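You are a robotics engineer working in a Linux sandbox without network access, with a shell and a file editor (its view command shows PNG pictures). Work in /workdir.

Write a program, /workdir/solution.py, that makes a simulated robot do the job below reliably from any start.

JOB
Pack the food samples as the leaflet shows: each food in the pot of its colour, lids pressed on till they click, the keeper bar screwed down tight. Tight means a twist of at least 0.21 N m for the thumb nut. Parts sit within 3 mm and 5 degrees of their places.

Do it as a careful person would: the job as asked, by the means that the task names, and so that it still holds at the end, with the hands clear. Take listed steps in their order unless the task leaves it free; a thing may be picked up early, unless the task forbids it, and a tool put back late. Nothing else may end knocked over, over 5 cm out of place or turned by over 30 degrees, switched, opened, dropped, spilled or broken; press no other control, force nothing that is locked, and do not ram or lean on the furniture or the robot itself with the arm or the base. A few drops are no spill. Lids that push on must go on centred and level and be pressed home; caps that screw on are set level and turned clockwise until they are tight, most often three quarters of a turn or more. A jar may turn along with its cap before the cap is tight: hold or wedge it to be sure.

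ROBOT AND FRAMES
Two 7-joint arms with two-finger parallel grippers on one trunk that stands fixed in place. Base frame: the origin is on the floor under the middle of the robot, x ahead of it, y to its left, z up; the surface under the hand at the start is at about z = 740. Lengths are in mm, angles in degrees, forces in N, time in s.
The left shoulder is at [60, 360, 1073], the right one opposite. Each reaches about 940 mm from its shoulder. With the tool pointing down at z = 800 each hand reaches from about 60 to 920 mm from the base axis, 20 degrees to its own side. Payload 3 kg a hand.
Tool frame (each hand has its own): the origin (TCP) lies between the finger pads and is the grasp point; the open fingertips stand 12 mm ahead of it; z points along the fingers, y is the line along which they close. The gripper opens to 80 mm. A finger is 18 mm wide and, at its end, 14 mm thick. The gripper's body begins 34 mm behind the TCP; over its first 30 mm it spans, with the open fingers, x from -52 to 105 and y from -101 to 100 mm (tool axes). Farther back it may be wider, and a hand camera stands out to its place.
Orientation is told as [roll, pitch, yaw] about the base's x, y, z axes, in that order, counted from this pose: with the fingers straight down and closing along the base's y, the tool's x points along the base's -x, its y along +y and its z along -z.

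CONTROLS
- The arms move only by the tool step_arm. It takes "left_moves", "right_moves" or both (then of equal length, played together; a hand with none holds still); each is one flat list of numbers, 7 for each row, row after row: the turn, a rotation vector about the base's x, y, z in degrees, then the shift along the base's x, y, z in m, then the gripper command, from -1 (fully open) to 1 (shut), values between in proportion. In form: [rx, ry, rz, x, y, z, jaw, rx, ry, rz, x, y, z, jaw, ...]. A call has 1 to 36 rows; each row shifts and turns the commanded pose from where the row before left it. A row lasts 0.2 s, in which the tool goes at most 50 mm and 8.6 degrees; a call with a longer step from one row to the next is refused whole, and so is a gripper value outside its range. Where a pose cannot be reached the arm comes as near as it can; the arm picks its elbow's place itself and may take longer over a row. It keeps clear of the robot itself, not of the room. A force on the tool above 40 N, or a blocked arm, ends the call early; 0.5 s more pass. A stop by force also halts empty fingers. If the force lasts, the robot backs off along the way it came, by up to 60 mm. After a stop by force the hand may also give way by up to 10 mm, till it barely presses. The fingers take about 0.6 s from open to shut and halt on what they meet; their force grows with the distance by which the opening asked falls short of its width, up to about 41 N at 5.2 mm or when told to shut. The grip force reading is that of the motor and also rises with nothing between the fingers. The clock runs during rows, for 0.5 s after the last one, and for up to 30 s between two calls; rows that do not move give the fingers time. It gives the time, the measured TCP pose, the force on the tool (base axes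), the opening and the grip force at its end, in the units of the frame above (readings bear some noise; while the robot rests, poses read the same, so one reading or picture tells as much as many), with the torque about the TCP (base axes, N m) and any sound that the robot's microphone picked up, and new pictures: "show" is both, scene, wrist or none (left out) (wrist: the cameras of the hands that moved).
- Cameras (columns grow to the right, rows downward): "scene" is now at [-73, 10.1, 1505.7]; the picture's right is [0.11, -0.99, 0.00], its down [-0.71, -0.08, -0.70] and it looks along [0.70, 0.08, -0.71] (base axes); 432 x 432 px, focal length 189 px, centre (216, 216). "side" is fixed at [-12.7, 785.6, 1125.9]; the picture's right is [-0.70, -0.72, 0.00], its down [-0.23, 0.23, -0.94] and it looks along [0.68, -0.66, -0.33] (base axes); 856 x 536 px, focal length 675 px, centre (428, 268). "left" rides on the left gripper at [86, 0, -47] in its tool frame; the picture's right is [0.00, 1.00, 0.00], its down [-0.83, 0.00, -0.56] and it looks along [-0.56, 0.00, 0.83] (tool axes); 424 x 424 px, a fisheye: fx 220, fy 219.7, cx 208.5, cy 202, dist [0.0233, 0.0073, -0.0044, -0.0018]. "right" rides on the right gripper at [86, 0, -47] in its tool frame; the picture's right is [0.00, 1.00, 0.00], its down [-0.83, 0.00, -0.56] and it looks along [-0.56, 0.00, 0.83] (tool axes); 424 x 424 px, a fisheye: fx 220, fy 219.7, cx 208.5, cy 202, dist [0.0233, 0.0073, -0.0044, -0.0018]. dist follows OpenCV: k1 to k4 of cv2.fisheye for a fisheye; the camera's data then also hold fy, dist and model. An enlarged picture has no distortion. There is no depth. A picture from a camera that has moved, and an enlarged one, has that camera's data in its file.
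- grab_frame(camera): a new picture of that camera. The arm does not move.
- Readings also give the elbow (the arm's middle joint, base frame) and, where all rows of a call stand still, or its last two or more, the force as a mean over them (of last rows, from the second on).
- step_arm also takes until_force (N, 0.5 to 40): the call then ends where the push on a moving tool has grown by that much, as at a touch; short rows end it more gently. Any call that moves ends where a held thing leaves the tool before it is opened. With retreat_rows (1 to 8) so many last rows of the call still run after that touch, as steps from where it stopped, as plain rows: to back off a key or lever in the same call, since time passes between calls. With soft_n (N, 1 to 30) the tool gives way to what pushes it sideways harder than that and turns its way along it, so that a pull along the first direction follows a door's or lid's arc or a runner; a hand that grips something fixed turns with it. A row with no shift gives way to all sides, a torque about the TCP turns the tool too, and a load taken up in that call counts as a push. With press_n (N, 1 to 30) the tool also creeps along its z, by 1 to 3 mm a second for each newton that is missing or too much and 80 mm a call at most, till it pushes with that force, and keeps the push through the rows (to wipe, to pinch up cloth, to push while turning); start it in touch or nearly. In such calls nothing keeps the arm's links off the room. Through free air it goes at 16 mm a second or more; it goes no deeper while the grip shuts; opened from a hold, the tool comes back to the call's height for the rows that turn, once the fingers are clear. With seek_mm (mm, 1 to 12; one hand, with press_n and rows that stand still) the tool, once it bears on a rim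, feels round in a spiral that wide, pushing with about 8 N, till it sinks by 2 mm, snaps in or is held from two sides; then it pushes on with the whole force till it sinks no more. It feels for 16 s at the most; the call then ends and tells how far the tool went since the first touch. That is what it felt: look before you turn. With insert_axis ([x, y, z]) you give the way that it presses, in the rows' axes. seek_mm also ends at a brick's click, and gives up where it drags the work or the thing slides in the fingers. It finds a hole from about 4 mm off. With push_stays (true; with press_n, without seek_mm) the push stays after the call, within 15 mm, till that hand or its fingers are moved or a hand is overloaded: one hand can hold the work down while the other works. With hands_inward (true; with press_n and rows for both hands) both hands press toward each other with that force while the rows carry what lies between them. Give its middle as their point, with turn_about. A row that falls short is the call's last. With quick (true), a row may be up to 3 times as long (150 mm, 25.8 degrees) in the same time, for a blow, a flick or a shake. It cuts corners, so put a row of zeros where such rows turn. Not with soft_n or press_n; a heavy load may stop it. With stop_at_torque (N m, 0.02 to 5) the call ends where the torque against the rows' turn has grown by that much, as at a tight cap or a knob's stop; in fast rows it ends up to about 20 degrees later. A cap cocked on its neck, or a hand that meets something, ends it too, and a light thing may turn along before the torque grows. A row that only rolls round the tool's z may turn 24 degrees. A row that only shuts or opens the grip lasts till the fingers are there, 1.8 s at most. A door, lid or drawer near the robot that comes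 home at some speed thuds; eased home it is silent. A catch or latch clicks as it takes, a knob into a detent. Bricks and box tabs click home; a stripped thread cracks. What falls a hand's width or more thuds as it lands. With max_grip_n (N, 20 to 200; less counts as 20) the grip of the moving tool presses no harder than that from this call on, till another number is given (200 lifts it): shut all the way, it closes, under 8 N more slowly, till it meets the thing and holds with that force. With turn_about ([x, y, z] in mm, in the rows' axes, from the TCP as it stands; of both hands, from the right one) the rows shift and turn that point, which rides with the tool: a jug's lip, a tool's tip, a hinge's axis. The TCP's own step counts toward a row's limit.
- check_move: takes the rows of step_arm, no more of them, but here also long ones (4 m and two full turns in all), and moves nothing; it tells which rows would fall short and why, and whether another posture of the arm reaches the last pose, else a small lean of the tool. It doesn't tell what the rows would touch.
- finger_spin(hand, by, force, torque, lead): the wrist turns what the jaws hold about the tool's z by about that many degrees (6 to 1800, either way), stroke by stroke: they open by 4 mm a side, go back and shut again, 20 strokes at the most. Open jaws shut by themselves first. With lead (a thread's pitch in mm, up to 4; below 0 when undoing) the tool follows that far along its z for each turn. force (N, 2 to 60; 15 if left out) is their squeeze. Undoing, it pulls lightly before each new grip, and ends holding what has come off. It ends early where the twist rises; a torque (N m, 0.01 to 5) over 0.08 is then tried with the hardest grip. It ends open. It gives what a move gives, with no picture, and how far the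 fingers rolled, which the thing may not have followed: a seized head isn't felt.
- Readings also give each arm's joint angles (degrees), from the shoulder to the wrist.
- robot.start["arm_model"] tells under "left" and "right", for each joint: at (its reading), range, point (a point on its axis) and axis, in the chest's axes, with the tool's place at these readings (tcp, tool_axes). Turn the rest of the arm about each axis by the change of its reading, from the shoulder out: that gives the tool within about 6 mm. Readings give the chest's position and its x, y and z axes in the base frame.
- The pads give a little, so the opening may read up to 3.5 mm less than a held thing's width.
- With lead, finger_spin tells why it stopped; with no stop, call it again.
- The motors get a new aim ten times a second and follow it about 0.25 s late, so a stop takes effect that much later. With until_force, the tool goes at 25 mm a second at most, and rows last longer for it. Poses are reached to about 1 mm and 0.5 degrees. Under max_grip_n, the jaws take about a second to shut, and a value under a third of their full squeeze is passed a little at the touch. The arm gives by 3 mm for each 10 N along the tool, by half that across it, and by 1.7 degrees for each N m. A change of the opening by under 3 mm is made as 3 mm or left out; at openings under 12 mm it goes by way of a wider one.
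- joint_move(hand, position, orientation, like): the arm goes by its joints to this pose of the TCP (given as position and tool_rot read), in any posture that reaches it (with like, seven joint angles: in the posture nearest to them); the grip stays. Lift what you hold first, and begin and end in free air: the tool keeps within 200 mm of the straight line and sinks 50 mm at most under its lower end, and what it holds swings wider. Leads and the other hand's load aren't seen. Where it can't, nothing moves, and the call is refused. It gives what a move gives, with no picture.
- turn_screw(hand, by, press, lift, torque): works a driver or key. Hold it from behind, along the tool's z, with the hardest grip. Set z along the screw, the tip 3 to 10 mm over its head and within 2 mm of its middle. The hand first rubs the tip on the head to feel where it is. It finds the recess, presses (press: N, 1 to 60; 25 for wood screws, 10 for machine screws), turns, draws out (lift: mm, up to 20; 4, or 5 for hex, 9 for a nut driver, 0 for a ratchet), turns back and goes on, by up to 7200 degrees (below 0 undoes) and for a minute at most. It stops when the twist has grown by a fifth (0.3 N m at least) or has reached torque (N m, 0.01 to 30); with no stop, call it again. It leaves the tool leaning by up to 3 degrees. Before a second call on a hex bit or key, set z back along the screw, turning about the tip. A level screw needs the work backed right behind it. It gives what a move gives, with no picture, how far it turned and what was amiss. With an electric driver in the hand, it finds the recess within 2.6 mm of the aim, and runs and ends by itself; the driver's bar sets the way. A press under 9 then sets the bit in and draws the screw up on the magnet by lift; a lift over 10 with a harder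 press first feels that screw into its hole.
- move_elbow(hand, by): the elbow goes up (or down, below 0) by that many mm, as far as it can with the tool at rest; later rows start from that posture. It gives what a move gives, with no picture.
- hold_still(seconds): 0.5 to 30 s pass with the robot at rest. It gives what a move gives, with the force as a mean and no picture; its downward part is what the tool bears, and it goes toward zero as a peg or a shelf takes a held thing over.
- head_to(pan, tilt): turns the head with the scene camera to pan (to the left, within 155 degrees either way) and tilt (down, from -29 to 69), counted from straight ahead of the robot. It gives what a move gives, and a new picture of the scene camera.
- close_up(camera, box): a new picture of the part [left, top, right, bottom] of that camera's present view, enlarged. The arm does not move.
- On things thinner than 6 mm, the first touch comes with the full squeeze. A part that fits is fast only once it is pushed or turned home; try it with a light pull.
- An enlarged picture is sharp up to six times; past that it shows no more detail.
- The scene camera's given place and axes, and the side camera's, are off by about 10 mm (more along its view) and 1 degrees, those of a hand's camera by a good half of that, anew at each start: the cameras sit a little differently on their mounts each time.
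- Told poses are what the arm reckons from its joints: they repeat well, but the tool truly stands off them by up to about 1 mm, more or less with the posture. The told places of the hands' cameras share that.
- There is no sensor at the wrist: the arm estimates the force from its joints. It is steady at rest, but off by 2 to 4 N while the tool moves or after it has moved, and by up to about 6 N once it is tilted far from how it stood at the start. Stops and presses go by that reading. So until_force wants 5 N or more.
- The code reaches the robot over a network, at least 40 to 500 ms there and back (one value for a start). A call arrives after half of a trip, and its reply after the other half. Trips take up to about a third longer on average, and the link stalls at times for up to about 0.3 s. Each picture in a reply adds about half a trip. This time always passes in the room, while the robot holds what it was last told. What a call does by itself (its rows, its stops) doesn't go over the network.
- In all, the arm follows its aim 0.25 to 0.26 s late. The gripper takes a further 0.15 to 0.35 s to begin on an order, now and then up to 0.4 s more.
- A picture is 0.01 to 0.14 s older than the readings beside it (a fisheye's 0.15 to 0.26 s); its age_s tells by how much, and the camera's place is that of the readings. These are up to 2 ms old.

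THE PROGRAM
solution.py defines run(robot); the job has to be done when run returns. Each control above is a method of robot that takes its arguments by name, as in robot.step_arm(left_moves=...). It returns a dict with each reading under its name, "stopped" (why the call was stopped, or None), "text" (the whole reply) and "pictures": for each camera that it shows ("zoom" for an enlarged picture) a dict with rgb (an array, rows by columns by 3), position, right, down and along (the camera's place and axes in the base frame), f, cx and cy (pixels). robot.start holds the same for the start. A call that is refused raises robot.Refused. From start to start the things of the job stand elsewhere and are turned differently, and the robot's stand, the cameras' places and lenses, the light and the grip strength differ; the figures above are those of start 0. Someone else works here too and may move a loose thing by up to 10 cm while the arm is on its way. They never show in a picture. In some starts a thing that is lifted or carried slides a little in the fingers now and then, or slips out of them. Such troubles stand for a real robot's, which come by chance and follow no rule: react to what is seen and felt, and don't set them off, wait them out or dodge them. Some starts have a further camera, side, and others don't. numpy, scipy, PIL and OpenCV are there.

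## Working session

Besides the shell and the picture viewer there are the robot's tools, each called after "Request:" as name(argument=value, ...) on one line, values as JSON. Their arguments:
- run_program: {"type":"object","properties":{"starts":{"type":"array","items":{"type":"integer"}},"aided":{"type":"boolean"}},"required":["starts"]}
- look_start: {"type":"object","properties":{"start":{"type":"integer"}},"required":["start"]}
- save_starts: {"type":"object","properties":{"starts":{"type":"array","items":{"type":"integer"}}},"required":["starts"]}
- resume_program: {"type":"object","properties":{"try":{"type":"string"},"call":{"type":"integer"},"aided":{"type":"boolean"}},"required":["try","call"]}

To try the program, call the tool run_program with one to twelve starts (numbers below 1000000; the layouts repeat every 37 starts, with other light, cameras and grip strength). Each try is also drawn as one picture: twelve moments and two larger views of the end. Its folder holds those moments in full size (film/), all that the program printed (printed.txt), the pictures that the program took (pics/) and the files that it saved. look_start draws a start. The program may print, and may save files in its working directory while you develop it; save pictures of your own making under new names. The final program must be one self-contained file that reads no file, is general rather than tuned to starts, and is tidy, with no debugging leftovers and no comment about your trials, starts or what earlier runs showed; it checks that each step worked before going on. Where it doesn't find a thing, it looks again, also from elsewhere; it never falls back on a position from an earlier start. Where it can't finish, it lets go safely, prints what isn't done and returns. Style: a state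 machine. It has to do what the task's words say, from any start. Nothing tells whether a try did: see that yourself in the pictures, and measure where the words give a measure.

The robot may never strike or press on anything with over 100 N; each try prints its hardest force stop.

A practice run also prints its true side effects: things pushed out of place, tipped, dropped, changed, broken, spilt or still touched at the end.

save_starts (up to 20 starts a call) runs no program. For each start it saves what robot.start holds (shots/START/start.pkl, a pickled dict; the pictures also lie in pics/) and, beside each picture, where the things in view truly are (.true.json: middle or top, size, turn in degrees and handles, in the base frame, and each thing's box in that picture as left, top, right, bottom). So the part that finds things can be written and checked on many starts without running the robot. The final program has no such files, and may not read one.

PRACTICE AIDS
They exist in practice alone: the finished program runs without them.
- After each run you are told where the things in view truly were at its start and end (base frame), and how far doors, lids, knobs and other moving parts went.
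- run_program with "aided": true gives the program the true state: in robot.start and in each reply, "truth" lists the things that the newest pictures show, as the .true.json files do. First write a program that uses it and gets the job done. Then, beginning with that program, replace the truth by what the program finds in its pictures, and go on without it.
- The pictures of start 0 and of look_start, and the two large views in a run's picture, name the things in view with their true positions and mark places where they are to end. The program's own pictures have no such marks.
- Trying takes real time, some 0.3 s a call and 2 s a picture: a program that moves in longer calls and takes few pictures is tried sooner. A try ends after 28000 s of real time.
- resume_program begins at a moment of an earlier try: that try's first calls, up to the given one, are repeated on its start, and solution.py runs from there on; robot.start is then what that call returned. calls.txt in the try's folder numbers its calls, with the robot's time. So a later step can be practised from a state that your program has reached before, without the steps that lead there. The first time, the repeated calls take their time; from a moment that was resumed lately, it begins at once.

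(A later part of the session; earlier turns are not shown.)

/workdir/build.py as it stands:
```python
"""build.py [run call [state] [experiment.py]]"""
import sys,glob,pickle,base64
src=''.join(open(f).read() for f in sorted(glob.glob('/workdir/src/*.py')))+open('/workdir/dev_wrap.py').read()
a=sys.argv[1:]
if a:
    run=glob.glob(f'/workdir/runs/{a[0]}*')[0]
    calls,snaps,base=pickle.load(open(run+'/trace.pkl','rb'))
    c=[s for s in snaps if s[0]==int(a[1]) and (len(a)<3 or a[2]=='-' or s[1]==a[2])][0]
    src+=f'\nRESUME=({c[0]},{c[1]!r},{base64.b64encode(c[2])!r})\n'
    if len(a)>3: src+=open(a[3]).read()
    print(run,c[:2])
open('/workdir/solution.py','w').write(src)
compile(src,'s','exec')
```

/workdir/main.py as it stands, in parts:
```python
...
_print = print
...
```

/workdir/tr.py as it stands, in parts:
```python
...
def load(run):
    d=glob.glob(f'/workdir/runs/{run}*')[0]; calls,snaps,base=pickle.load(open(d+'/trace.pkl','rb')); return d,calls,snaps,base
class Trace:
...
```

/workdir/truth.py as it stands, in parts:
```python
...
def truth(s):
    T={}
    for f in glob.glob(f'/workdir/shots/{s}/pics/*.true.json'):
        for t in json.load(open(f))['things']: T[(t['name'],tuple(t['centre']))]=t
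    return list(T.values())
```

Request:
run_program(starts=[2,4,6,7,9,10,11,13,14,15,16,17])

```text
start 2: the program ran to its end; ended at 1115 s after 526 calls; force stops 0; side effects: keep food5 broken; keep bar is still touched; picture: runs/025_start2/film.png
truly, at the start (base frame, mm): sample carrier middle [624.0, 102.0, 782.0], turned -91.0 degrees; white sample pot middle [731.0, 303.0, 762.0], turned 9.0 degrees; rice ball middle [512.0, -239.0, 756.0], turned -80.0 degrees; brown sample pot middle [650.0, 273.0, 762.0], turned -86.0 degrees; chicken bite middle [587.0, -172.0, 755.0], turned -66.0 degrees; orange sample pot middle [915.0, 421.0, 762.0], turned 87.0 degrees; carrot round middle [523.0, -95.0, 755.0], turned -94.0 degrees; yellow sample pot middle [703.0, 460.0, 762.0], turned -14.0 degrees; small corn round middle [518.0, -167.0, 754.0], turned -87.0 degrees; green sample pot middle [670.0, 604.0, 762.0], turned -176.0 degrees; chayote cube middle [593.0, -100.0, 755.0], turned -73.0 degrees; red sample pot middle [730.0, 380.0, 762.0], turned -96.0 degrees; watermelon cube middle [582.0, -244.0, 755.0], turned -59.0 degrees; keeper bar middle [719.0, -154.0, 757.0], turned -84.0 degrees; pot lid middle [480.0, 496.0, 747.0], turned -111.0 degrees; pot lid middle [466.0, 328.0, 747.0], turned -88.0 degrees
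truly, at the end (base frame, mm): sample carrier middle [624.0, 102.0, 782.0], turned -91.0 degrees; white sample pot middle [671.0, 184.0, 769.0], turned -27.0 degrees; rice ball middle [664.0, 185.0, 763.0], turned -103.0 degrees; brown sample pot middle [671.0, 101.0, 769.0], turned -16.0 degrees; chicken bite middle [672.0, 100.0, 762.0], turned -90.0 degrees; orange sample pot middle [669.0, 20.0, 769.0], turned 146.0 degrees; carrot round middle [669.0, 19.0, 762.0], turned -96.0 degrees; yellow sample pot middle [579.0, 185.0, 769.0], turned -16.0 degrees; small corn round middle [578.0, 184.0, 761.0], turned -75.0 degrees; green sample pot middle [579.0, 104.0, 769.0], turned 25.0 degrees; chayote cube middle [583.0, 102.0, 762.0], turned 2.0 degrees; red sample pot middle [576.0, 20.0, 769.0], turned -82.0 degrees; watermelon cube middle [580.0, 19.0, 762.0], turned -91.0 degrees; keeper bar middle [651.0, 29.0, 845.0], turned -89.0 degrees; pot lid middle [579.0, 185.0, 790.0], turned -126.0 degrees; pot lid middle [671.0, 184.0, 790.0], turned -60.0 degrees
carry: the carrier has to be approached anew
carry: the right arm stopped: out of reach
carry: the right arm stopped: out of reach
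carry: the right arm stopped: out of reach
carry: the right arm stopped: out of reach
carry: the right arm stopped: out of reach
carry: the right arm stopped: out of reach
carry: the right arm stopped: out of reach
not done: bar, nut

start 4: the program ran to its end; ended at 1222 s after 601 calls; force stops 0; side effects: none; picture: runs/025_start4/film.png
truly, at the start (base frame, mm): sample carrier middle [664.0, -43.0, 782.0], turned -89.0 degrees; white sample pot middle [779.0, 413.0, 762.0], turned -158.0 degrees; rice ball middle [531.0, -413.0, 756.0], turned -74.0 degrees; brown sample pot middle [705.0, 218.0, 762.0], turned -54.0 degrees; chicken bite middle [598.0, -339.0, 755.0], turned -60.0 degrees; orange sample pot middle [618.0, 238.0, 762.0], turned 178.0 degrees; carrot round middle [527.0, -268.0, 755.0], turned -88.0 degrees; yellow sample pot middle [546.0, 159.0, 762.0], turned -22.0 degrees; small corn round middle [529.0, -340.0, 754.0], turned -81.0 degrees; green sample pot middle [628.0, 319.0, 762.0], turned -10.0 degrees; chayote cube middle [597.0, -266.0, 755.0], turned -67.0 degrees; red sample pot middle [881.0, 235.0, 762.0], turned 70.0 degrees; watermelon cube middle [601.0, -410.0, 755.0], turned -53.0 degrees; keeper bar middle [702.0, -312.0, 757.0], turned -85.0 degrees; pot lid middle [430.0, 431.0, 747.0], turned -50.0 degrees; pot lid middle [674.0, 498.0, 747.0], turned 114.0 degrees
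truly, at the end (base frame, mm): sample carrier middle [663.0, -43.0, 782.0], turned -89.0 degrees; white sample pot middle [708.0, 40.0, 770.0], turned -128.0 degrees; rice ball middle [707.0, 41.0, 764.0], turned -74.0 degrees; brown sample pot middle [709.0, -42.0, 770.0], turned -58.0 degrees; chicken bite middle [712.0, -42.0, 763.0], turned -97.0 degrees; orange sample pot middle [709.0, -125.0, 769.0], turned 179.0 degrees; carrot round middle [709.0, -124.0, 762.0], turned -94.0 degrees; yellow sample pot middle [617.0, 38.0, 770.0], turned 12.0 degrees; small corn round middle [617.0, 37.0, 762.0], turned -80.0 degrees; green sample pot middle [617.0, -44.0, 770.0], turned -170.0 degrees; chayote cube middle [618.0, -44.0, 762.0], turned 0.0 degrees; red sample pot middle [618.0, -126.0, 770.0], turned 117.0 degrees; watermelon cube middle [617.0, -123.0, 763.0], turned -89.0 degrees; keeper bar middle [663.0, -43.0, 801.0], turned -90.0 degrees; pot lid middle [617.0, -44.0, 790.0], turned -75.0 degrees; pot lid middle [618.0, 37.0, 790.0], turned 99.0 degrees
grasp: the orange pot is not where it was

start 6: the program ran to its end; ended at 1558 s after 650 calls; force stops 0; side effects: none; picture: runs/025_start6/film.png
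truly, at the start (base frame, mm): sample carrier middle [577.0, 44.0, 782.0], turned 90.0 degrees; white sample pot middle [733.0, 417.0, 762.0], turned -14.0 degrees; rice ball middle [470.0, -339.0, 756.0], turned -81.0 degrees; brown sample pot middle [627.0, 234.0, 762.0], turned 135.0 degrees; chicken bite middle [546.0, -273.0, 755.0], turned -67.0 degrees; orange sample pot middle [416.0, 368.0, 762.0], turned 137.0 degrees; carrot round middle [482.0, -195.0, 755.0], turned -95.0 degrees; yellow sample pot middle [764.0, 256.0, 762.0], turned 102.0 degrees; small corn round middle [476.0, -267.0, 754.0], turned -88.0 degrees; green sample pot middle [674.0, 335.0, 762.0], turned -3.0 degrees; chayote cube middle [552.0, -201.0, 755.0], turned -74.0 degrees; red sample pot middle [581.0, 322.0, 762.0], turned 55.0 degrees; watermelon cube middle [540.0, -344.0, 755.0], turned -60.0 degrees; keeper bar middle [662.0, -256.0, 757.0], turned -94.0 degrees; pot lid middle [465.0, 537.0, 747.0], turned 8.0 degrees; pot lid middle [408.0, 154.0, 747.0], turned -4.0 degrees
truly, at the end (base frame, mm): sample carrier middle [577.0, 43.0, 782.0], turned 90.0 degrees; white sample pot middle [531.0, -38.0, 770.0], turned -23.0 degrees; rice ball middle [529.0, -37.0, 764.0], turned -71.0 degrees; brown sample pot middle [532.0, 43.0, 770.0], turned 4.0 degrees; chicken bite middle [535.0, 45.0, 763.0], turned -95.0 degrees; orange sample pot middle [533.0, 126.0, 770.0], turned 136.0 degrees; carrot round middle [533.0, 127.0, 762.0], turned -87.0 degrees; yellow sample pot middle [623.0, -40.0, 770.0], turned 99.0 degrees; small corn round middle [622.0, -41.0, 762.0], turned -82.0 degrees; green sample pot middle [623.0, 42.0, 770.0], turned -23.0 degrees; chayote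 cube middle [626.0, 42.0, 762.0], turned -1.0 degrees; red sample pot middle [624.0, 124.0, 769.0], turned 52.0 degrees; watermelon cube middle [625.0, 122.0, 762.0], turned -91.0 degrees; keeper bar middle [578.0, 43.0, 801.0], turned 89.0 degrees; pot lid middle [622.0, -40.0, 790.0], turned -7.0 degrees; pot lid middle [532.0, 43.0, 790.0], turned -9.0 degrees
carry: the left hand has lost what it held
grasp: the red pot is not where it was
carry: the carrier is not in sight
carry: the carrier is not in sight

start 7: the program ran to its end; ended at 1244 s after 583 calls; force stops 0; side effects: none; picture: runs/025_start7/film.png
truly, at the start (base frame, mm): sample carrier middle [594.0, 112.0, 782.0], turned -98.0 degrees; white sample pot middle [806.0, 472.0, 762.0], turned 102.0 degrees; rice ball middle [429.0, -262.0, 756.0], turned -82.0 degrees; brown sample pot middle [637.0, 300.0, 762.0], turned 177.0 degrees; chicken bite middle [506.0, -198.0, 755.0], turned -68.0 degrees; orange sample pot middle [798.0, 356.0, 762.0], turned -160.0 degrees; carrot round middle [444.0, -119.0, 755.0], turned -96.0 degrees; yellow sample pot middle [485.0, 352.0, 762.0], turned 53.0 degrees; small corn round middle [436.0, -190.0, 754.0], turned -89.0 degrees; green sample pot middle [476.0, 457.0, 762.0], turned 108.0 degrees; chayote cube middle [513.0, -126.0, 755.0], turned -75.0 degrees; red sample pot middle [757.0, 565.0, 762.0], turned -69.0 degrees; watermelon cube middle [498.0, -269.0, 755.0], turned -61.0 degrees; keeper bar middle [639.0, -201.0, 757.0], turned -96.0 degrees; pot lid middle [475.0, 576.0, 747.0], turned -166.0 degrees; pot lid middle [424.0, 99.0, 747.0], turned -136.0 degrees
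truly, at the end (base frame, mm): sample carrier middle [595.0, 111.0, 782.0], turned -99.0 degrees; white sample pot middle [653.0, 186.0, 769.0], turned 110.0 degrees; rice ball middle [652.0, 185.0, 763.0], turned -89.0 degrees; brown sample pot middle [641.0, 105.0, 770.0], turned 177.0 degrees; chicken bite middle [641.0, 105.0, 763.0], turned -99.0 degrees; orange sample pot middle [628.0, 23.0, 770.0], turned -153.0 degrees; carrot round middle [627.0, 23.0, 762.0], turned -90.0 degrees; yellow sample pot middle [562.0, 199.0, 770.0], turned 25.0 degrees; small corn round middle [560.0, 199.0, 762.0], turned -97.0 degrees; green sample pot middle [549.0, 118.0, 769.0], turned 104.0 degrees; chayote cube middle [546.0, 119.0, 762.0], turned -11.0 degrees; red sample pot middle [538.0, 38.0, 769.0], turned -92.0 degrees; watermelon cube middle [536.0, 37.0, 762.0], turned -98.0 degrees; keeper bar middle [595.0, 112.0, 801.0], turned -99.0 degrees; pot lid middle [562.0, 199.0, 790.0], turned 139.0 degrees; pot lid middle [627.0, 23.0, 790.0], turned -132.0 degrees

start 9: the program ran to its end; ended at 1027 s after 443 calls; force stops 0; side effects: keep lid2 is still touched; picture: runs/025_start9/film.png
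truly, at the start (base frame, mm): sample carrier middle [580.0, 0.0, 782.0], turned -90.0 degrees; white sample pot middle [618.0, 422.0, 762.0], turned 139.0 degrees; rice ball middle [417.0, -372.0, 756.0], turned -63.0 degrees; brown sample pot middle [409.0, -57.0, 762.0], turned 21.0 degrees; chicken bite middle [469.0, -285.0, 755.0], turned -49.0 degrees; orange sample pot middle [651.0, 208.0, 762.0], turned -150.0 degrees; carrot round middle [384.0, -231.0, 755.0], turned -77.0 degrees; yellow sample pot middle [648.0, 313.0, 762.0], turned -18.0 degrees; small corn round middle [400.0, -301.0, 754.0], turned -70.0 degrees; green sample pot middle [510.0, 557.0, 762.0], turned 49.0 degrees; chayote cube middle [452.0, -215.0, 755.0], turned -56.0 degrees; red sample pot middle [568.0, 344.0, 762.0], turned -89.0 degrees; watermelon cube middle [485.0, -356.0, 755.0], turned -42.0 degrees; keeper bar middle [635.0, -258.0, 757.0], turned -67.0 degrees; pot lid middle [326.0, 395.0, 747.0], turned -135.0 degrees; pot lid middle [381.0, 52.0, 747.0], turned -144.0 degrees
truly, at the end (base frame, mm): sample carrier middle [580.0, 0.0, 782.0], turned -90.0 degrees; white sample pot middle [625.0, 81.0, 769.0], turned 169.0 degrees; rice ball middle [620.0, 84.0, 763.0], turned -62.0 degrees; brown sample pot middle [627.0, -1.0, 769.0], turned 32.0 degrees; chicken bite middle [634.0, 0.0, 763.0], turned -102.0 degrees; orange sample pot middle [626.0, -83.0, 769.0], turned -150.0 degrees; carrot round middle [626.0, -83.0, 762.0], turned -72.0 degrees; yellow sample pot middle [534.0, 82.0, 769.0], turned -18.0 degrees; small corn round middle [534.0, 82.0, 761.0], turned -64.0 degrees; green sample pot middle [535.0, 0.0, 769.0], turned -112.0 degrees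; chayote cube middle [536.0, -1.0, 762.0], turned -90.0 degrees; red sample pot middle [534.0, -82.0, 769.0], turned -90.0 degrees; watermelon cube middle [536.0, -82.0, 762.0], turned -89.0 degrees; keeper bar middle [635.0, -258.0, 757.0], turned -67.0 degrees; pot lid middle [326.0, 395.0, 747.0], turned -135.0 degrees; pot lid middle [626.0, -83.0, 790.0], turned -144.0 degrees
grasp: the white pot is not where it was
carry: the carrier has to be approached anew
carry: the carrier has to be approached anew
carry: the carrier has to be approached anew
carry: the carrier has to be approached anew
carry: the carrier has to be approached anew
carry: the carrier has to be approached anew
carry: the carrier has to be approached anew
not done: white lid, red lid, green lid, yellow lid, bar, nut

start 10: the program ran to its end; ended at 1007 s after 475 calls; force stops 0; side effects: none; picture: runs/025_start10/film.png
truly, at the start (base frame, mm): sample carrier middle [617.0, 171.0, 782.0], turned 86.0 degrees; white sample pot middle [789.0, 451.0, 762.0], turned 165.0 degrees; rice ball middle [525.0, -187.0, 756.0], turned -65.0 degrees; brown sample pot middle [583.0, 375.0, 762.0], turned -45.0 degrees; chicken bite middle [580.0, -102.0, 755.0], turned -51.0 degrees; orange sample pot middle [667.0, 658.0, 762.0], turned 176.0 degrees; carrot round middle [497.0, -45.0, 755.0], turned -79.0 degrees; yellow sample pot middle [708.0, 388.0, 762.0], turned -62.0 degrees; small corn round middle [511.0, -116.0, 754.0], turned -72.0 degrees; green sample pot middle [666.0, 555.0, 762.0], turned -24.0 degrees; chayote cube middle [566.0, -32.0, 755.0], turned -58.0 degrees; red sample pot middle [457.0, 160.0, 762.0], turned 90.0 degrees; watermelon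 cube middle [593.0, -173.0, 755.0], turned -44.0 degrees; keeper bar middle [756.0, -113.0, 757.0], turned -89.0 degrees; pot lid middle [551.0, 641.0, 747.0], turned 91.0 degrees; pot lid middle [440.0, 237.0, 747.0], turned 11.0 degrees
truly, at the end (base frame, mm): sample carrier middle [617.0, 171.0, 782.0], turned 86.0 degrees; white sample pot middle [565.0, 94.0, 769.0], turned -169.0 degrees; rice ball middle [562.0, 94.0, 763.0], turned -59.0 degrees; brown sample pot middle [573.0, 175.0, 769.0], turned -44.0 degrees; chicken bite middle [571.0, 171.0, 762.0], turned -100.0 degrees; orange sample pot middle [578.0, 256.0, 769.0], turned 177.0 degrees; carrot round middle [578.0, 256.0, 762.0], turned -73.0 degrees; yellow sample pot middle [659.0, 86.0, 769.0], turned -66.0 degrees; small corn round middle [658.0, 87.0, 761.0], turned -67.0 degrees; green sample pot middle [664.0, 168.0, 769.0], turned -48.0 degrees; chayote cube middle [663.0, 167.0, 762.0], turned -94.0 degrees; red sample pot middle [670.0, 249.0, 769.0], turned 86.0 degrees; watermelon cube middle [670.0, 250.0, 762.0], turned -4.0 degrees; keeper bar middle [756.0, -113.0, 757.0], turned -89.0 degrees; pot lid middle [659.0, 86.0, 790.0], turned 42.0 degrees; pot lid middle [578.0, 256.0, 790.0], turned 3.0 degrees
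approach: no arm can bring the keeper bar to its place
approach: no arm can bring the keeper bar to its place
approach: no arm can bring the keeper bar to its place
approach: no arm can bring the keeper bar to its place
approach: no arm can bring the keeper bar to its place
approach: no arm can bring the keeper bar to its place
approach: no arm can bring the keeper bar to its place
not done: bar, nut

start 11: the program ran to its end; ended at 1168 s after 560 calls; force stops 0; side effects: keep food5 broken; picture: runs/025_start11/film.png
truly, at the start (base frame, mm): sample carrier middle [607.0, 144.0, 782.0], turned -86.0 degrees; white sample pot middle [647.0, 515.0, 762.0], turned 39.0 degrees; rice ball middle [465.0, -251.0, 756.0], turned -74.0 degrees; brown sample pot middle [691.0, 364.0, 762.0], turned 35.0 degrees; chicken bite middle [533.0, -176.0, 755.0], turned -60.0 degrees; orange sample pot middle [512.0, 450.0, 762.0], turned -132.0 degrees; carrot round middle [460.0, -107.0, 755.0], turned -88.0 degrees; yellow sample pot middle [556.0, 335.0, 762.0], turned 149.0 degrees; small corn round middle [463.0, -179.0, 754.0], turned -81.0 degrees; green sample pot middle [792.0, 497.0, 762.0], turned -100.0 degrees; chayote cube middle [530.0, -104.0, 755.0], turned -67.0 degrees; red sample pot middle [594.0, 433.0, 762.0], turned -98.0 degrees; watermelon cube middle [535.0, -248.0, 755.0], turned -53.0 degrees; keeper bar middle [772.0, -156.0, 757.0], turned -106.0 degrees; pot lid middle [488.0, 667.0, 747.0], turned 82.0 degrees; pot lid middle [446.0, 235.0, 747.0], turned -149.0 degrees
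truly, at the end (base frame, mm): sample carrier middle [607.0, 144.0, 782.0], turned -86.0 degrees; white sample pot middle [646.0, 229.0, 769.0], turned 72.0 degrees; rice ball middle [641.0, 230.0, 763.0], turned -55.0 degrees; brown sample pot middle [652.0, 147.0, 769.0], turned 35.0 degrees; chicken bite middle [653.0, 146.0, 762.0], turned -84.0 degrees; orange sample pot middle [659.0, 65.0, 769.0], turned -142.0 degrees; carrot round middle [657.0, 60.0, 762.0], turned -77.0 degrees; yellow sample pot middle [555.0, 222.0, 769.0], turned 158.0 degrees; small corn round middle [557.0, 222.0, 761.0], turned -69.0 degrees; green sample pot middle [560.0, 141.0, 769.0], turned 120.0 degrees; chayote cube middle [554.0, 140.0, 762.0], turned -85.0 degrees; red sample pot middle [569.0, 58.0, 769.0], turned -94.0 degrees; watermelon cube middle [565.0, 57.0, 762.0], turned -83.0 degrees; keeper bar middle [750.0, -139.0, 749.0], turned 173.0 degrees; pot lid middle [555.0, 222.0, 790.0], turned 74.0 degrees; pot lid middle [652.0, 147.0, 790.0], turned -149.0 degrees
grasp: the orange pot is not where it was
carry: the left hand has lost what it held
carry: the carrier is not in sight
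carry: the carrier is not in sight
set_down: something is in the way of the keeper bar
grasp: the jaws do not hold the keeper bar
approach: the keeper bar is not where it was
grasp: the keeper bar is not where it was
grasp: the keeper bar is not where it was
not done: bar, nut

start 13: the program ran to its end; ended at 910 s after 498 calls; force stops 0; side effects: keep lid1 is still touched; picture: runs/025_start13/film.png
truly, at the start (base frame, mm): sample carrier middle [566.0, 67.0, 782.0], turned -90.0 degrees; white sample pot middle [658.0, 527.0, 762.0], turned -127.0 degrees; rice ball middle [368.0, -297.0, 756.0], turned -75.0 degrees; brown sample pot middle [566.0, 540.0, 762.0], turned -88.0 degrees; chicken bite middle [436.0, -223.0, 755.0], turned -61.0 degrees; orange sample pot middle [727.0, 410.0, 762.0], turned -126.0 degrees; carrot round middle [365.0, -153.0, 755.0], turned -89.0 degrees; yellow sample pot middle [633.0, 298.0, 762.0], turned -176.0 degrees; small corn round middle [366.0, -225.0, 754.0], turned -82.0 degrees; green sample pot middle [455.0, 552.0, 762.0], turned 103.0 degrees; chayote cube middle [434.0, -151.0, 755.0], turned -68.0 degrees; red sample pot middle [639.0, 409.0, 762.0], turned 172.0 degrees; watermelon cube middle [438.0, -295.0, 755.0], turned -54.0 degrees; keeper bar middle [622.0, -234.0, 757.0], turned -87.0 degrees; pot lid middle [396.0, 118.0, 747.0], turned -41.0 degrees; pot lid middle [383.0, 362.0, 747.0], turned -98.0 degrees
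truly, at the end (base frame, mm): sample carrier middle [566.0, 67.0, 782.0], turned -90.0 degrees; white sample pot middle [611.0, 149.0, 769.0], turned -111.0 degrees; rice ball middle [610.0, 150.0, 763.0], turned -95.0 degrees; brown sample pot middle [611.0, 67.0, 769.0], turned -88.0 degrees; chicken bite middle [614.0, 66.0, 762.0], turned -89.0 degrees; orange sample pot middle [614.0, -16.0, 769.0], turned -125.0 degrees; carrot round middle [617.0, -22.0, 762.0], turned -81.0 degrees; yellow sample pot middle [520.0, 149.0, 769.0], turned -175.0 degrees; small corn round middle [522.0, 153.0, 761.0], turned -81.0 degrees; green sample pot middle [521.0, 66.0, 769.0], turned -56.0 degrees; chayote cube middle [520.0, 66.0, 762.0], turned -91.0 degrees; red sample pot middle [521.0, -16.0, 769.0], turned 171.0 degrees; watermelon cube middle [521.0, -17.0, 762.0], turned -90.0 degrees; keeper bar middle [622.0, -234.0, 757.0], turned -87.0 degrees; pot lid middle [614.0, -16.0, 790.0], turned -41.0 degrees; pot lid middle [522.0, 29.0, 941.0], turned -88.0 degrees
carry: the carrier has to be approached anew
carry: the carrier has to be approached anew
carry: the carrier has to be approached anew
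carry: the carrier has to be approached anew
carry: the carrier has to be approached anew
carry: the carrier has to be approached anew
carry: the carrier has to be approached anew
not done: green lid, yellow lid, bar, nut

start 14: the program ran to its end; ended at 322 s after 133 calls; force stops 0; side effects: none; picture: runs/025_start14/film.png
truly, at the start (base frame, mm): sample carrier middle [610.0, 128.0, 782.0], turned -104.0 degrees; white sample pot middle [703.0, 374.0, 762.0], turned 29.0 degrees; rice ball middle [458.0, -274.0, 756.0], turned -69.0 degrees; brown sample pot middle [697.0, 513.0, 762.0], turned 130.0 degrees; chicken bite middle [519.0, -194.0, 755.0], turned -55.0 degrees; orange sample pot middle [791.0, 580.0, 762.0], turned 174.0 degrees; carrot round middle [441.0, -131.0, 755.0], turned -83.0 degrees; yellow sample pot middle [617.0, 334.0, 762.0], turned 4.0 degrees; small corn round middle [450.0, -202.0, 754.0], turned -76.0 degrees; green sample pot middle [609.0, 445.0, 762.0], turned -176.0 degrees; chayote cube middle [510.0, -122.0, 755.0], turned -62.0 degrees; red sample pot middle [525.0, 438.0, 762.0], turned 174.0 degrees; watermelon cube middle [528.0, -265.0, 755.0], turned -48.0 degrees; keeper bar middle [711.0, -152.0, 757.0], turned -89.0 degrees; pot lid middle [437.0, 629.0, 747.0], turned -23.0 degrees; pot lid middle [428.0, 366.0, 747.0], turned -105.0 degrees
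truly, at the end (base frame, mm): sample carrier middle [610.0, 128.0, 782.0], turned -104.0 degrees; white sample pot middle [703.0, 374.0, 762.0], turned 29.0 degrees; rice ball middle [458.0, -274.0, 756.0], turned -69.0 degrees; brown sample pot middle [697.0, 512.0, 762.0], turned 130.0 degrees; chicken bite middle [519.0, -194.0, 755.0], turned -55.0 degrees; orange sample pot middle [756.0, 523.0, 765.0], turned 140.0 degrees; carrot round middle [441.0, -131.0, 755.0], turned -83.0 degrees; yellow sample pot middle [617.0, 334.0, 762.0], turned 4.0 degrees; small corn round middle [450.0, -202.0, 754.0], turned -76.0 degrees; green sample pot middle [609.0, 445.0, 762.0], turned -176.0 degrees; chayote cube middle [510.0, -122.0, 755.0], turned -62.0 degrees; red sample pot middle [525.0, 438.0, 762.0], turned 174.0 degrees; watermelon cube middle [528.0, -265.0, 755.0], turned -48.0 degrees; keeper bar middle [711.0, -152.0, 757.0], turned -89.0 degrees; pot lid middle [437.0, 629.0, 747.0], turned -23.0 degrees; pot lid middle [428.0, 366.0, 747.0], turned -105.0 degrees
grasp: the left hand has lost what it held
approach: the orange pot is not where it was
the orange pot is nowhere to be seen
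not done: orange pot, brown pot, white pot, red pot, green pot, yellow pot, orange food, brown food, white food, red food, green food, yellow food, orange lid, brown lid, white lid, red lid, green lid, yellow lid, bar, nut

start 15: the program ran to its end; ended at 240 s after 110 calls; force stops 0; side effects: none; picture: runs/025_start15/film.png
truly, at the start (base frame, mm): sample carrier middle [600.0, 112.0, 782.0], turned -82.0 degrees; white sample pot middle [766.0, 500.0, 762.0], turned -70.0 degrees; rice ball middle [473.0, -269.0, 756.0], turned -78.0 degrees; brown sample pot middle [589.0, 320.0, 762.0], turned -96.0 degrees; chicken bite middle [546.0, -200.0, 755.0], turned -64.0 degrees; orange sample pot middle [776.0, 380.0, 762.0], turned 51.0 degrees; carrot round middle [479.0, -125.0, 755.0], turned -92.0 degrees; yellow sample pot middle [689.0, 376.0, 762.0], turned 120.0 degrees; small corn round middle [476.0, -197.0, 754.0], turned -85.0 degrees; green sample pot middle [568.0, 530.0, 762.0], turned 79.0 degrees; chayote cube middle [549.0, -128.0, 755.0], turned -71.0 degrees; red sample pot middle [396.0, 425.0, 762.0], turned -52.0 degrees; watermelon cube middle [543.0, -272.0, 755.0], turned -57.0 degrees; keeper bar middle [657.0, -193.0, 757.0], turned -88.0 degrees; pot lid middle [423.0, 545.0, 747.0], turned 24.0 degrees; pot lid middle [411.0, 153.0, 747.0], turned -71.0 degrees
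truly, at the end (base frame, mm): sample carrier middle [600.0, 112.0, 782.0], turned -82.0 degrees; white sample pot middle [811.0, 530.0, 765.0], turned -57.0 degrees; rice ball middle [473.0, -269.0, 756.0], turned -78.0 degrees; brown sample pot middle [644.0, 117.0, 769.0], turned -92.0 degrees; chicken bite middle [546.0, -200.0, 755.0], turned -64.0 degrees; orange sample pot middle [656.0, 36.0, 769.0], turned 44.0 degrees; carrot round middle [479.0, -125.0, 755.0], turned -92.0 degrees; yellow sample pot middle [689.0, 376.0, 762.0], turned 120.0 degrees; small corn round middle [476.0, -197.0, 754.0], turned -85.0 degrees; green sample pot middle [568.0, 530.0, 762.0], turned 79.0 degrees; chayote cube middle [549.0, -128.0, 755.0], turned -71.0 degrees; red sample pot middle [396.0, 425.0, 762.0], turned -52.0 degrees; watermelon cube middle [543.0, -272.0, 755.0], turned -57.0 degrees; keeper bar middle [657.0, -193.0, 757.0], turned -88.0 degrees; pot lid middle [423.0, 545.0, 747.0], turned 24.0 degrees; pot lid middle [411.0, 153.0, 747.0], turned -71.0 degrees
grasp: the left hand has lost what it held
approach: no arm can bring the white pot to its place
approach: no arm can bring the white pot to its place
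approach: no arm can bring the white pot to its place
approach: no arm can bring the white pot to its place
approach: no arm can bring the white pot to its place
approach: no arm can bring the white pot to its place
not done: white pot, red pot, green pot, yellow pot, orange food, brown food, white food, red food, green food, yellow food, orange lid, brown lid, white lid, red lid, green lid, yellow lid, bar, nut

start 16: the program ran to its end; ended at 1200 s after 597 calls; force stops 0; side effects: keep food5 broken; keep bar is still touched; picture: runs/025_start16/film.png
truly, at the start (base frame, mm): sample carrier middle [596.0, 48.0, 782.0], turned -105.0 degrees; white sample pot middle [746.0, 303.0, 762.0], turned -140.0 degrees; rice ball middle [429.0, -325.0, 756.0], turned -84.0 degrees; brown sample pot middle [642.0, 254.0, 762.0], turned 62.0 degrees; chicken bite middle [508.0, -263.0, 755.0], turned -70.0 degrees; orange sample pot middle [604.0, 515.0, 762.0], turned -95.0 degrees; carrot round middle [449.0, -182.0, 755.0], turned -98.0 degrees; yellow sample pot middle [823.0, 427.0, 762.0], turned 144.0 degrees; small corn round middle [439.0, -253.0, 754.0], turned -91.0 degrees; green sample pot middle [733.0, 454.0, 762.0], turned -12.0 degrees; chayote cube middle [518.0, -191.0, 755.0], turned -77.0 degrees; red sample pot middle [639.0, 392.0, 762.0], turned 179.0 degrees; watermelon cube middle [499.0, -334.0, 755.0], turned -63.0 degrees; keeper bar middle [661.0, -231.0, 757.0], turned -95.0 degrees; pot lid middle [382.0, 435.0, 747.0], turned -32.0 degrees; pot lid middle [478.0, 497.0, 747.0], turned -2.0 degrees
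truly, at the end (base frame, mm): sample carrier middle [596.0, 48.0, 782.0], turned -105.0 degrees; white sample pot middle [663.0, 115.0, 769.0], turned -125.0 degrees; rice ball middle [663.0, 114.0, 763.0], turned -68.0 degrees; brown sample pot middle [642.0, 36.0, 769.0], turned 57.0 degrees; chicken bite middle [641.0, 34.0, 762.0], turned -118.0 degrees; orange sample pot middle [621.0, -43.0, 769.0], turned -94.0 degrees; carrot round middle [623.0, -43.0, 762.0], turned -97.0 degrees; yellow sample pot middle [574.0, 139.0, 769.0], turned 128.0 degrees; small corn round middle [574.0, 139.0, 761.0], turned -71.0 degrees; green sample pot middle [553.0, 60.0, 769.0], turned -38.0 degrees; chayote cube middle [552.0, 57.0, 762.0], turned -15.0 degrees; red sample pot middle [530.0, -19.0, 769.0], turned 175.0 degrees; watermelon cube middle [533.0, -16.0, 762.0], turned -18.0 degrees; keeper bar middle [589.0, 103.0, 939.0], turned 100.0 degrees; pot lid middle [553.0, 60.0, 790.0], turned -27.0 degrees; pot lid middle [574.0, 139.0, 790.0], turned -46.0 degrees
carry: the carrier is not in sight
carry: the carrier is not in sight
carry: the carrier is not in sight
carry: the carrier is not in sight
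carry: the carrier is not in sight
carry: the carrier is not in sight
carry: the carrier is not in sight
not done: bar, nut

start 17: the program ran to its end; ended at 1400 s after 620 calls; force stops 0; side effects: none; picture: runs/025_start17/film.png
truly, at the start (base frame, mm): sample carrier middle [614.0, 136.0, 782.0], turned -92.0 degrees; white sample pot middle [723.0, 457.0, 762.0], turned -24.0 degrees; rice ball middle [456.0, -250.0, 756.0], turned -75.0 degrees; brown sample pot middle [428.0, 120.0, 762.0], turned 31.0 degrees; chicken bite middle [524.0, -176.0, 755.0], turned -61.0 degrees; orange sample pot middle [503.0, 552.0, 762.0], turned 125.0 degrees; carrot round middle [452.0, -105.0, 755.0], turned -89.0 degrees; yellow sample pot middle [693.0, 334.0, 762.0], turned -90.0 degrees; small corn round middle [454.0, -177.0, 754.0], turned -82.0 degrees; green sample pot middle [662.0, 584.0, 762.0], turned 71.0 degrees; chayote cube middle [522.0, -104.0, 755.0], turned -68.0 degrees; red sample pot middle [613.0, 458.0, 762.0], turned 163.0 degrees; watermelon cube middle [526.0, -248.0, 755.0], turned -54.0 degrees; keeper bar middle [666.0, -198.0, 757.0], turned -82.0 degrees; pot lid middle [401.0, 593.0, 747.0], turned 51.0 degrees; pot lid middle [428.0, 405.0, 747.0], turned 45.0 degrees
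truly, at the end (base frame, mm): sample carrier middle [613.0, 136.0, 782.0], turned -92.0 degrees; white sample pot middle [663.0, 215.0, 770.0], turned 4.0 degrees; rice ball middle [656.0, 217.0, 763.0], turned -85.0 degrees; brown sample pot middle [660.0, 135.0, 770.0], turned 39.0 degrees; chicken bite middle [664.0, 132.0, 763.0], turned -96.0 degrees; orange sample pot middle [656.0, 52.0, 770.0], turned 116.0 degrees; carrot round middle [657.0, 53.0, 762.0], turned -94.0 degrees; yellow sample pot middle [571.0, 220.0, 770.0], turned -93.0 degrees; small corn round middle [566.0, 219.0, 762.0], turned -64.0 degrees; green sample pot middle [567.0, 138.0, 769.0], turned 49.0 degrees; chayote cube middle [564.0, 137.0, 762.0], turned -89.0 degrees; red sample pot middle [563.0, 55.0, 769.0], turned 144.0 degrees; watermelon cube middle [567.0, 58.0, 762.0], turned -4.0 degrees; keeper bar middle [613.0, 136.0, 801.0], turned -93.0 degrees; pot lid middle [571.0, 220.0, 790.0], turned 48.0 degrees; pot lid middle [567.0, 138.0, 790.0], turned 23.0 degrees
grasp: the yellow pot is not where it was
carry: the carrier is not in sight
carry: the carrier is not in sight
```

```bash
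cd /workdir; for s in 2 4 6 7 9 10 11 13 16 17; do echo "start $s: $(grep -A14 'plan watermelon' runs/025_start$s/log.txt | grep -h 'plan water\|gripped' | cut -c1-110 | tr '\n' ' ')"; done; python3 - <<'EOF'
from tr import *
for s in (2,4,6,7,9,10,11,13,16,17):
    T=Trace(f'025_start{s}/')  if 0 else Trace(f'025_start{s}') if s>9 else None
    if T is None:
        import tr; d=f'/workdir/runs/025_start{s}'; calls,_,_=pickle.load(open(d+'/trace.pkl','rb'))
    else: calls=T.calls
    G=[i for i,c in enumerate(calls) if c[1].get('max_grip_n')==20]
    out=[]
    for i in G:
        side='left' if 'left_moves' in calls[i][1] else 'right'
        seq=[]
        for c in calls[i:i+12]:
            if c[1].get(side+'_moves',[0]*7)[6]<0.99: break
            seq.append((c[2][side+'_finger_gap'],c[2][side+'_grasp_force']))
        seq=np.array(seq); out.append('%s %.1f-%.1f F%.0f-%.0f'%(side[0],seq[0,0],seq[:,0].min(),seq[:,1].min(),seq[:,1].max()))
    main._print(s,' | '.join(out))
EOF
```

```text
start 2:    [267] plan watermelon right 1.16 <[ 582. -244.  766.] y30 l0> <[577.  20. 806.] y-1 l0> None    [275] gripped 19.70 23.30 17.70 [ 0.16  0.4  -0.2 ] 
start 4:    [258] plan watermelon right 1.35 <[ 601. -410.  766.] y37 l0> <[ 620. -127.  806.] y1 l0> None    [265] gripped 21.40 23.30 18.10 [ 0.06 -0.33 -0.2 ] 
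start 6:    [259] plan watermelon right 1.20 <[ 540. -345.  766.] y30 l0> <[623. 126. 806.] y-0 l0> None    [266] gripped 21.10 23.30 15.50 [ 0.17 -0.39  0.2 ] 
start 7:    [236] plan watermelon right 1.28 <[ 498. -269.  766.] y28 l0> <[537.  37. 806.] y-8 l0> None    [244] gripped 21.90 23.30 17.00 [0.04 0.01 0.5 ] 
start 9:    [233] plan watermelon right 2.03 <[ 485. -356.  766.] y48 l0> <[534. -83. 806.] y0 l0> None    [240] gripped 21.40 23.30 18.40 [ 0.59 -0.12 -0.1 ] 
start 10:    [234] plan watermelon left 0.91 <[ 594. -173.  766.] y-44 l0> <[669. 250. 806.] y-4 l0> None    [242] gripped 20.50 23.30 19.40 [-0.13  0.31  0.2 ] 
start 11:    [257] plan watermelon right 1.30 <[ 535. -249.  766.] y38 l0> <[567.  57. 806.] y5 l0> None    [265] gripped 20.40 23.30 15.30 [ 0.59 -0.03 -0.1 ] 
start 13:    [230] plan watermelon right 1.33 <[ 437. -295.  766.] y36 l0> <[521. -16. 806.] y1 l0> None    [238] gripped 20.70 23.30 17.30 [-0.01 -0.    0.2 ] 
start 16:    [236] plan watermelon right 1.22 <[ 498. -334.  766.] y27 l0> <[530. -19. 806.] y75 l0> None    [243] gripped 18.60 23.30 15.90 [ 0.31 -0.34  0.2 ] 
start 17:    [242] plan watermelon left 1.23 <[ 524. -247.  766.] y-54 l0> <[564.  56. 806.] y-3 l0> None    [249] gripped 20.00 23.30 15.70 [ 0.46 -0.08  0.6 ] 
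2 r 26.0-26.0 F18-20 | r 27.7-27.7 F19-19 | l 27.0-26.8 F18-19 | r 19.7-17.1 F18-18 | l 21.1-21.0 F19-19 | r 29.8-29.8 F17-18
4 r 26.2-26.2 F17-18 | r 27.5-27.5 F17-19 | r 26.9-26.9 F16-17 | r 21.4-21.1 F17-18 | r 20.8-20.8 F16-17 | r 29.8-29.8 F17-17
6 l 25.7-25.7 F17-18 | r 27.5-27.5 F17-18 | r 26.8-26.8 F17-18 | r 21.1-19.3 F16-18 | l 20.7-20.2 F17-18 | r 29.3-29.3 F17-18
7 l 25.5-25.5 F17-18 | r 28.1-28.1 F16-17 | l 27.1-26.9 F16-17 | r 21.9-21.9 F16-17 | l 20.9-20.9 F17-18 | l 29.0-29.0 F18-19
9 r 25.9-25.9 F19-20 | r 27.7-27.7 F19-20 | r 26.8-26.6 F18-18 | r 21.4-20.9 F17-18 | r 21.2-21.1 F16-18 | r 29.9-29.9 F19-20
10 l 25.6-25.6 F19-20 | r 27.8-27.5 F17-18 | r 27.2-27.2 F17-18 | l 20.5-19.8 F17-19 | l 22.1-22.1 F19-20 | r 29.4-29.4 F20-21
11 l 25.5-25.5 F17-18 | r 27.4-27.4 F18-19 | l 26.3-25.5 F16-18 | r 20.4-18.9 F15-18 | r 21.5-21.1 F17-18 | r 28.9-28.9 F17-18
13 l 25.7-25.7 F17-18 | r 27.3-27.3 F18-20 | l 26.9-26.9 F17-18 | r 20.7-20.7 F16-17 | r 21.9-21.9 F17-17 | l 30.1-30.1 F16-18
16 r 25.8-25.8 F16-17 | r 27.4-27.4 F19-20 | r 27.0-27.0 F18-19 | r 18.6-16.3 F16-18 | l 20.9-20.9 F20-21 | r 28.9-28.9 F16-17
17 l 26.4-26.4 F18-19 | r 27.2-27.2 F17-18 | l 26.8-26.8 F18-18 | l 20.0-18.8 F16-18 | r 22.0-22.0 F17-18 | r 29.2-29.2 F18-18
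```

```bash
cd /workdir && sed -i "s|d=glob.glob(f'/workdir/runs/{run}\*')\[0\]|d=sorted(glob.glob(f'/workdir/runs/{run}*'),key=len)[0]|" tr.py && sed -i "s|run=glob.glob(f'/workdir/runs/{a\[0\]}\*')\[0\]|run=sorted(glob.glob(f'/workdir/runs/{a[0]}*'),key=len)[0]|" build.py && for s in 6 11 14 15; do echo "== $s"; grep -B5 -A3 "left the tool" runs/025_start$s/log.txt | cut -c1-150; done; python3 - <<'EOF'
from tr import *
import collections
S=collections.defaultdict(list)
for s in range(37):
    for t in truth(s): S[t['name']].append(t['size'])
for k,v in S.items(): main._print(k,len(v),np.min(v,0),np.max(v,0))
for s in (6,11,14,15):
    T=Trace(f'025_start{s}')
    for i,c in enumerate(T.calls):
        if 'left the tool' in (c[2]['stopped'] or ''):
            for j in range(i-3,i+2): r=T.calls[j][2]; main._print(s,j+1,T.calls[j][0],r['time'],r['left_position'],r['left_finger_gap'],r['left_grasp_force'],r['stopped'],len(T.calls[j][1].get('left_moves',[]))//7)
EOF
```

```text
== 6
   [108] support 0.91 96
   [108] sight red pot [581.68 321.89 740.  ] [ 0.07 -0.02  0.  ] -0.00 True
   [111] gripped 48.80 49.69 22.10 [-0.08  0.01  0.5 ]
   [112] held [-0.57 -0.   42.5 ] [ 0.41 -0.14  0.  ] 0.74 76
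[114] CARRY  t=267
   [115] << step_arm stopped in row 5 (left hand): the held thing left the tool; the commanded pose is now the measured one heard: thud
   [115] !! carry: the left hand has lost what it held
[115] RECOVER  t=269
[116] CHOOSE ('pot', 'red') t=271
== 11
   [95] support 0.88 96
   [95] sight white pot [646.87 513.97 740.  ] [0.09 0.03 0.  ] -0.00 True
   [98] gripped 49.60 49.69 22.00 [ 0.13 -0.47 -0.5 ]
   [99] held [-0.6  -0.02 41.5 ] [ 0.88 -0.44  0.  ] 0.59 80
[101] CARRY  t=224
   [102] << step_arm stopped in row 8 (left hand): the held thing left the tool; the commanded pose is now the measured one
   [102] !! carry: the left hand has lost what it held
[102] RECOVER  t=226
[103] CHOOSE ('pot', 'white') t=228
== 14
[39] GRASP  t=96
   [41] support 0.88 96
   [41] sight orange pot [791.55 579.11 740.  ] [ 0.24 -0.02  0.  ] -0.00 True
   [44] gripped 48.80 49.69 23.20 [-0.55 -0.01  0.  ]
   [45] held [-0.26  0.23 42.  ] [0.04 0.07 0.  ] 0.57 75
   [47] << step_arm stopped in row 4 (left hand): the held thing left the tool; the commanded pose is now the measured one
   [47] !! grasp: the left hand has lost what it held
[47] RECOVER  t=110
[48] CHOOSE ('pot', 'orange') t=112
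== 15
[83] GRASP  t=181
   [85] support 0.85 96
   [85] sight white pot [766.99 498.76 740.  ] [-0.15 -0.38  0.  ] -0.00 True
   [88] gripped 49.40 49.69 22.70 [ 0.31 -0.06  0.5 ]
   [89] held [-0.11 -0.03 42.5 ] [ 0.19 -0.26  0.  ] 0.64 77
   [91] << step_arm stopped in row 4 (left hand): the held thing left the tool; the commanded pose is now the measured one
   [91] !! grasp: the left hand has lost what it held
[91] RECOVER  t=196
[92] CHOOSE ('pot', 'white') t=198
sample carrier 37 [250. 188.  84.] [250. 188.  84.]
white sample pot 37 [50. 50. 45.] [50. 50. 45.]
rice ball 37 [30. 29. 25.] [30. 29. 25.]
brown sample pot 37 [50. 50. 45.] [50. 50. 45.]
chicken bite 37 [31. 25. 23.] [31. 25. 23.]
orange sample pot 37 [50. 50. 45.] [50. 50. 45.]
carrot round 37 [27. 27. 22.] [27. 27. 22.]
yellow sample pot 37 [50. 50. 45.] [50. 50. 45.]
small corn round 37 [31. 29. 21.] [31. 29. 21.]
green sample pot 37 [50. 50. 45.] [50. 50. 45.]
chayote cube 37 [24. 23. 22.] [24. 23. 22.]
red sample pot 37 [50. 50. 45.] [50. 50. 45.]
watermelon cube 37 [24. 24. 23.] [24. 24. 23.]
keeper bar 37 [220.  54.  10.] [220.  54.  10.]
pot lid 74 [57. 57. 13.] [57. 57. 13.]
6 112 step_arm 263.4 [581.6, 321.9, 782.5] 48.8 21.2 None 2
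6 113 step_arm 265.5 [581.4, 321.5, 793.7] 48.8 21.6 None 3
6 114 step_arm 267.4 [582.0, 321.9, 882.1] 48.8 21.5 None 4
6 115 step_arm 269.4 [617.8, 152.5, 882.4] 27.5 0.3 stopped in row 5 (left hand): the held thing left the tool; the commanded pose is now the measured one 6
6 116 hold_still 271.4 [617.9, 152.4, 882.5] 0.4 0.0 None 0
11 99 step_arm 220.5 [647.0, 513.5, 781.5] 49.6 22.6 None 2
11 100 step_arm 222.3 [646.7, 514.5, 794.0] 49.6 22.4 None 4
11 101 step_arm 224.0 [646.8, 513.5, 882.5] 49.6 22.2 None 4
11 102 step_arm 226.5 [644.9, 229.4, 880.4] 30.3 0.0 stopped in row 8 (left hand): the held thing left the tool; the commanded pose is now the measured one 8
11 103 hold_still 228.4 [644.8, 229.5, 880.5] 0.0 0.9 None 0
14 44 step_arm 105.8 [791.0, 579.1, 782.0] 48.8 23.2 None 1
14 45 step_arm 106.9 [791.0, 579.1, 782.0] 48.8 23.8 None 2
14 46 step_arm 108.4 [791.9, 579.2, 793.9] 48.8 24.5 None 4
14 47 step_arm 109.9 [791.9, 578.9, 882.3] 37.2 0.1 stopped in row 4 (left hand): the held thing left the tool; the commanded pose is now the measured one 4
14 48 hold_still 111.5 [792.2, 579.1, 882.5] 0.4 0.0 None 0
15 88 step_arm 191.5 [767.3, 498.7, 782.5] 49.4 22.7 None 1
15 89 step_arm 192.6 [767.3, 498.8, 782.5] 49.4 22.7 None 2
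15 90 step_arm 194.1 [767.0, 498.8, 794.9] 49.0 21.9 None 3
15 91 step_arm 195.9 [766.5, 498.5, 881.8] 19.8 0.2 stopped in row 4 (left hand): the held thing left the tool; the commanded pose is now the measured one 4
15 92 hold_still 197.6 [766.5, 498.5, 881.6] 0.0 17.9 None 0
```

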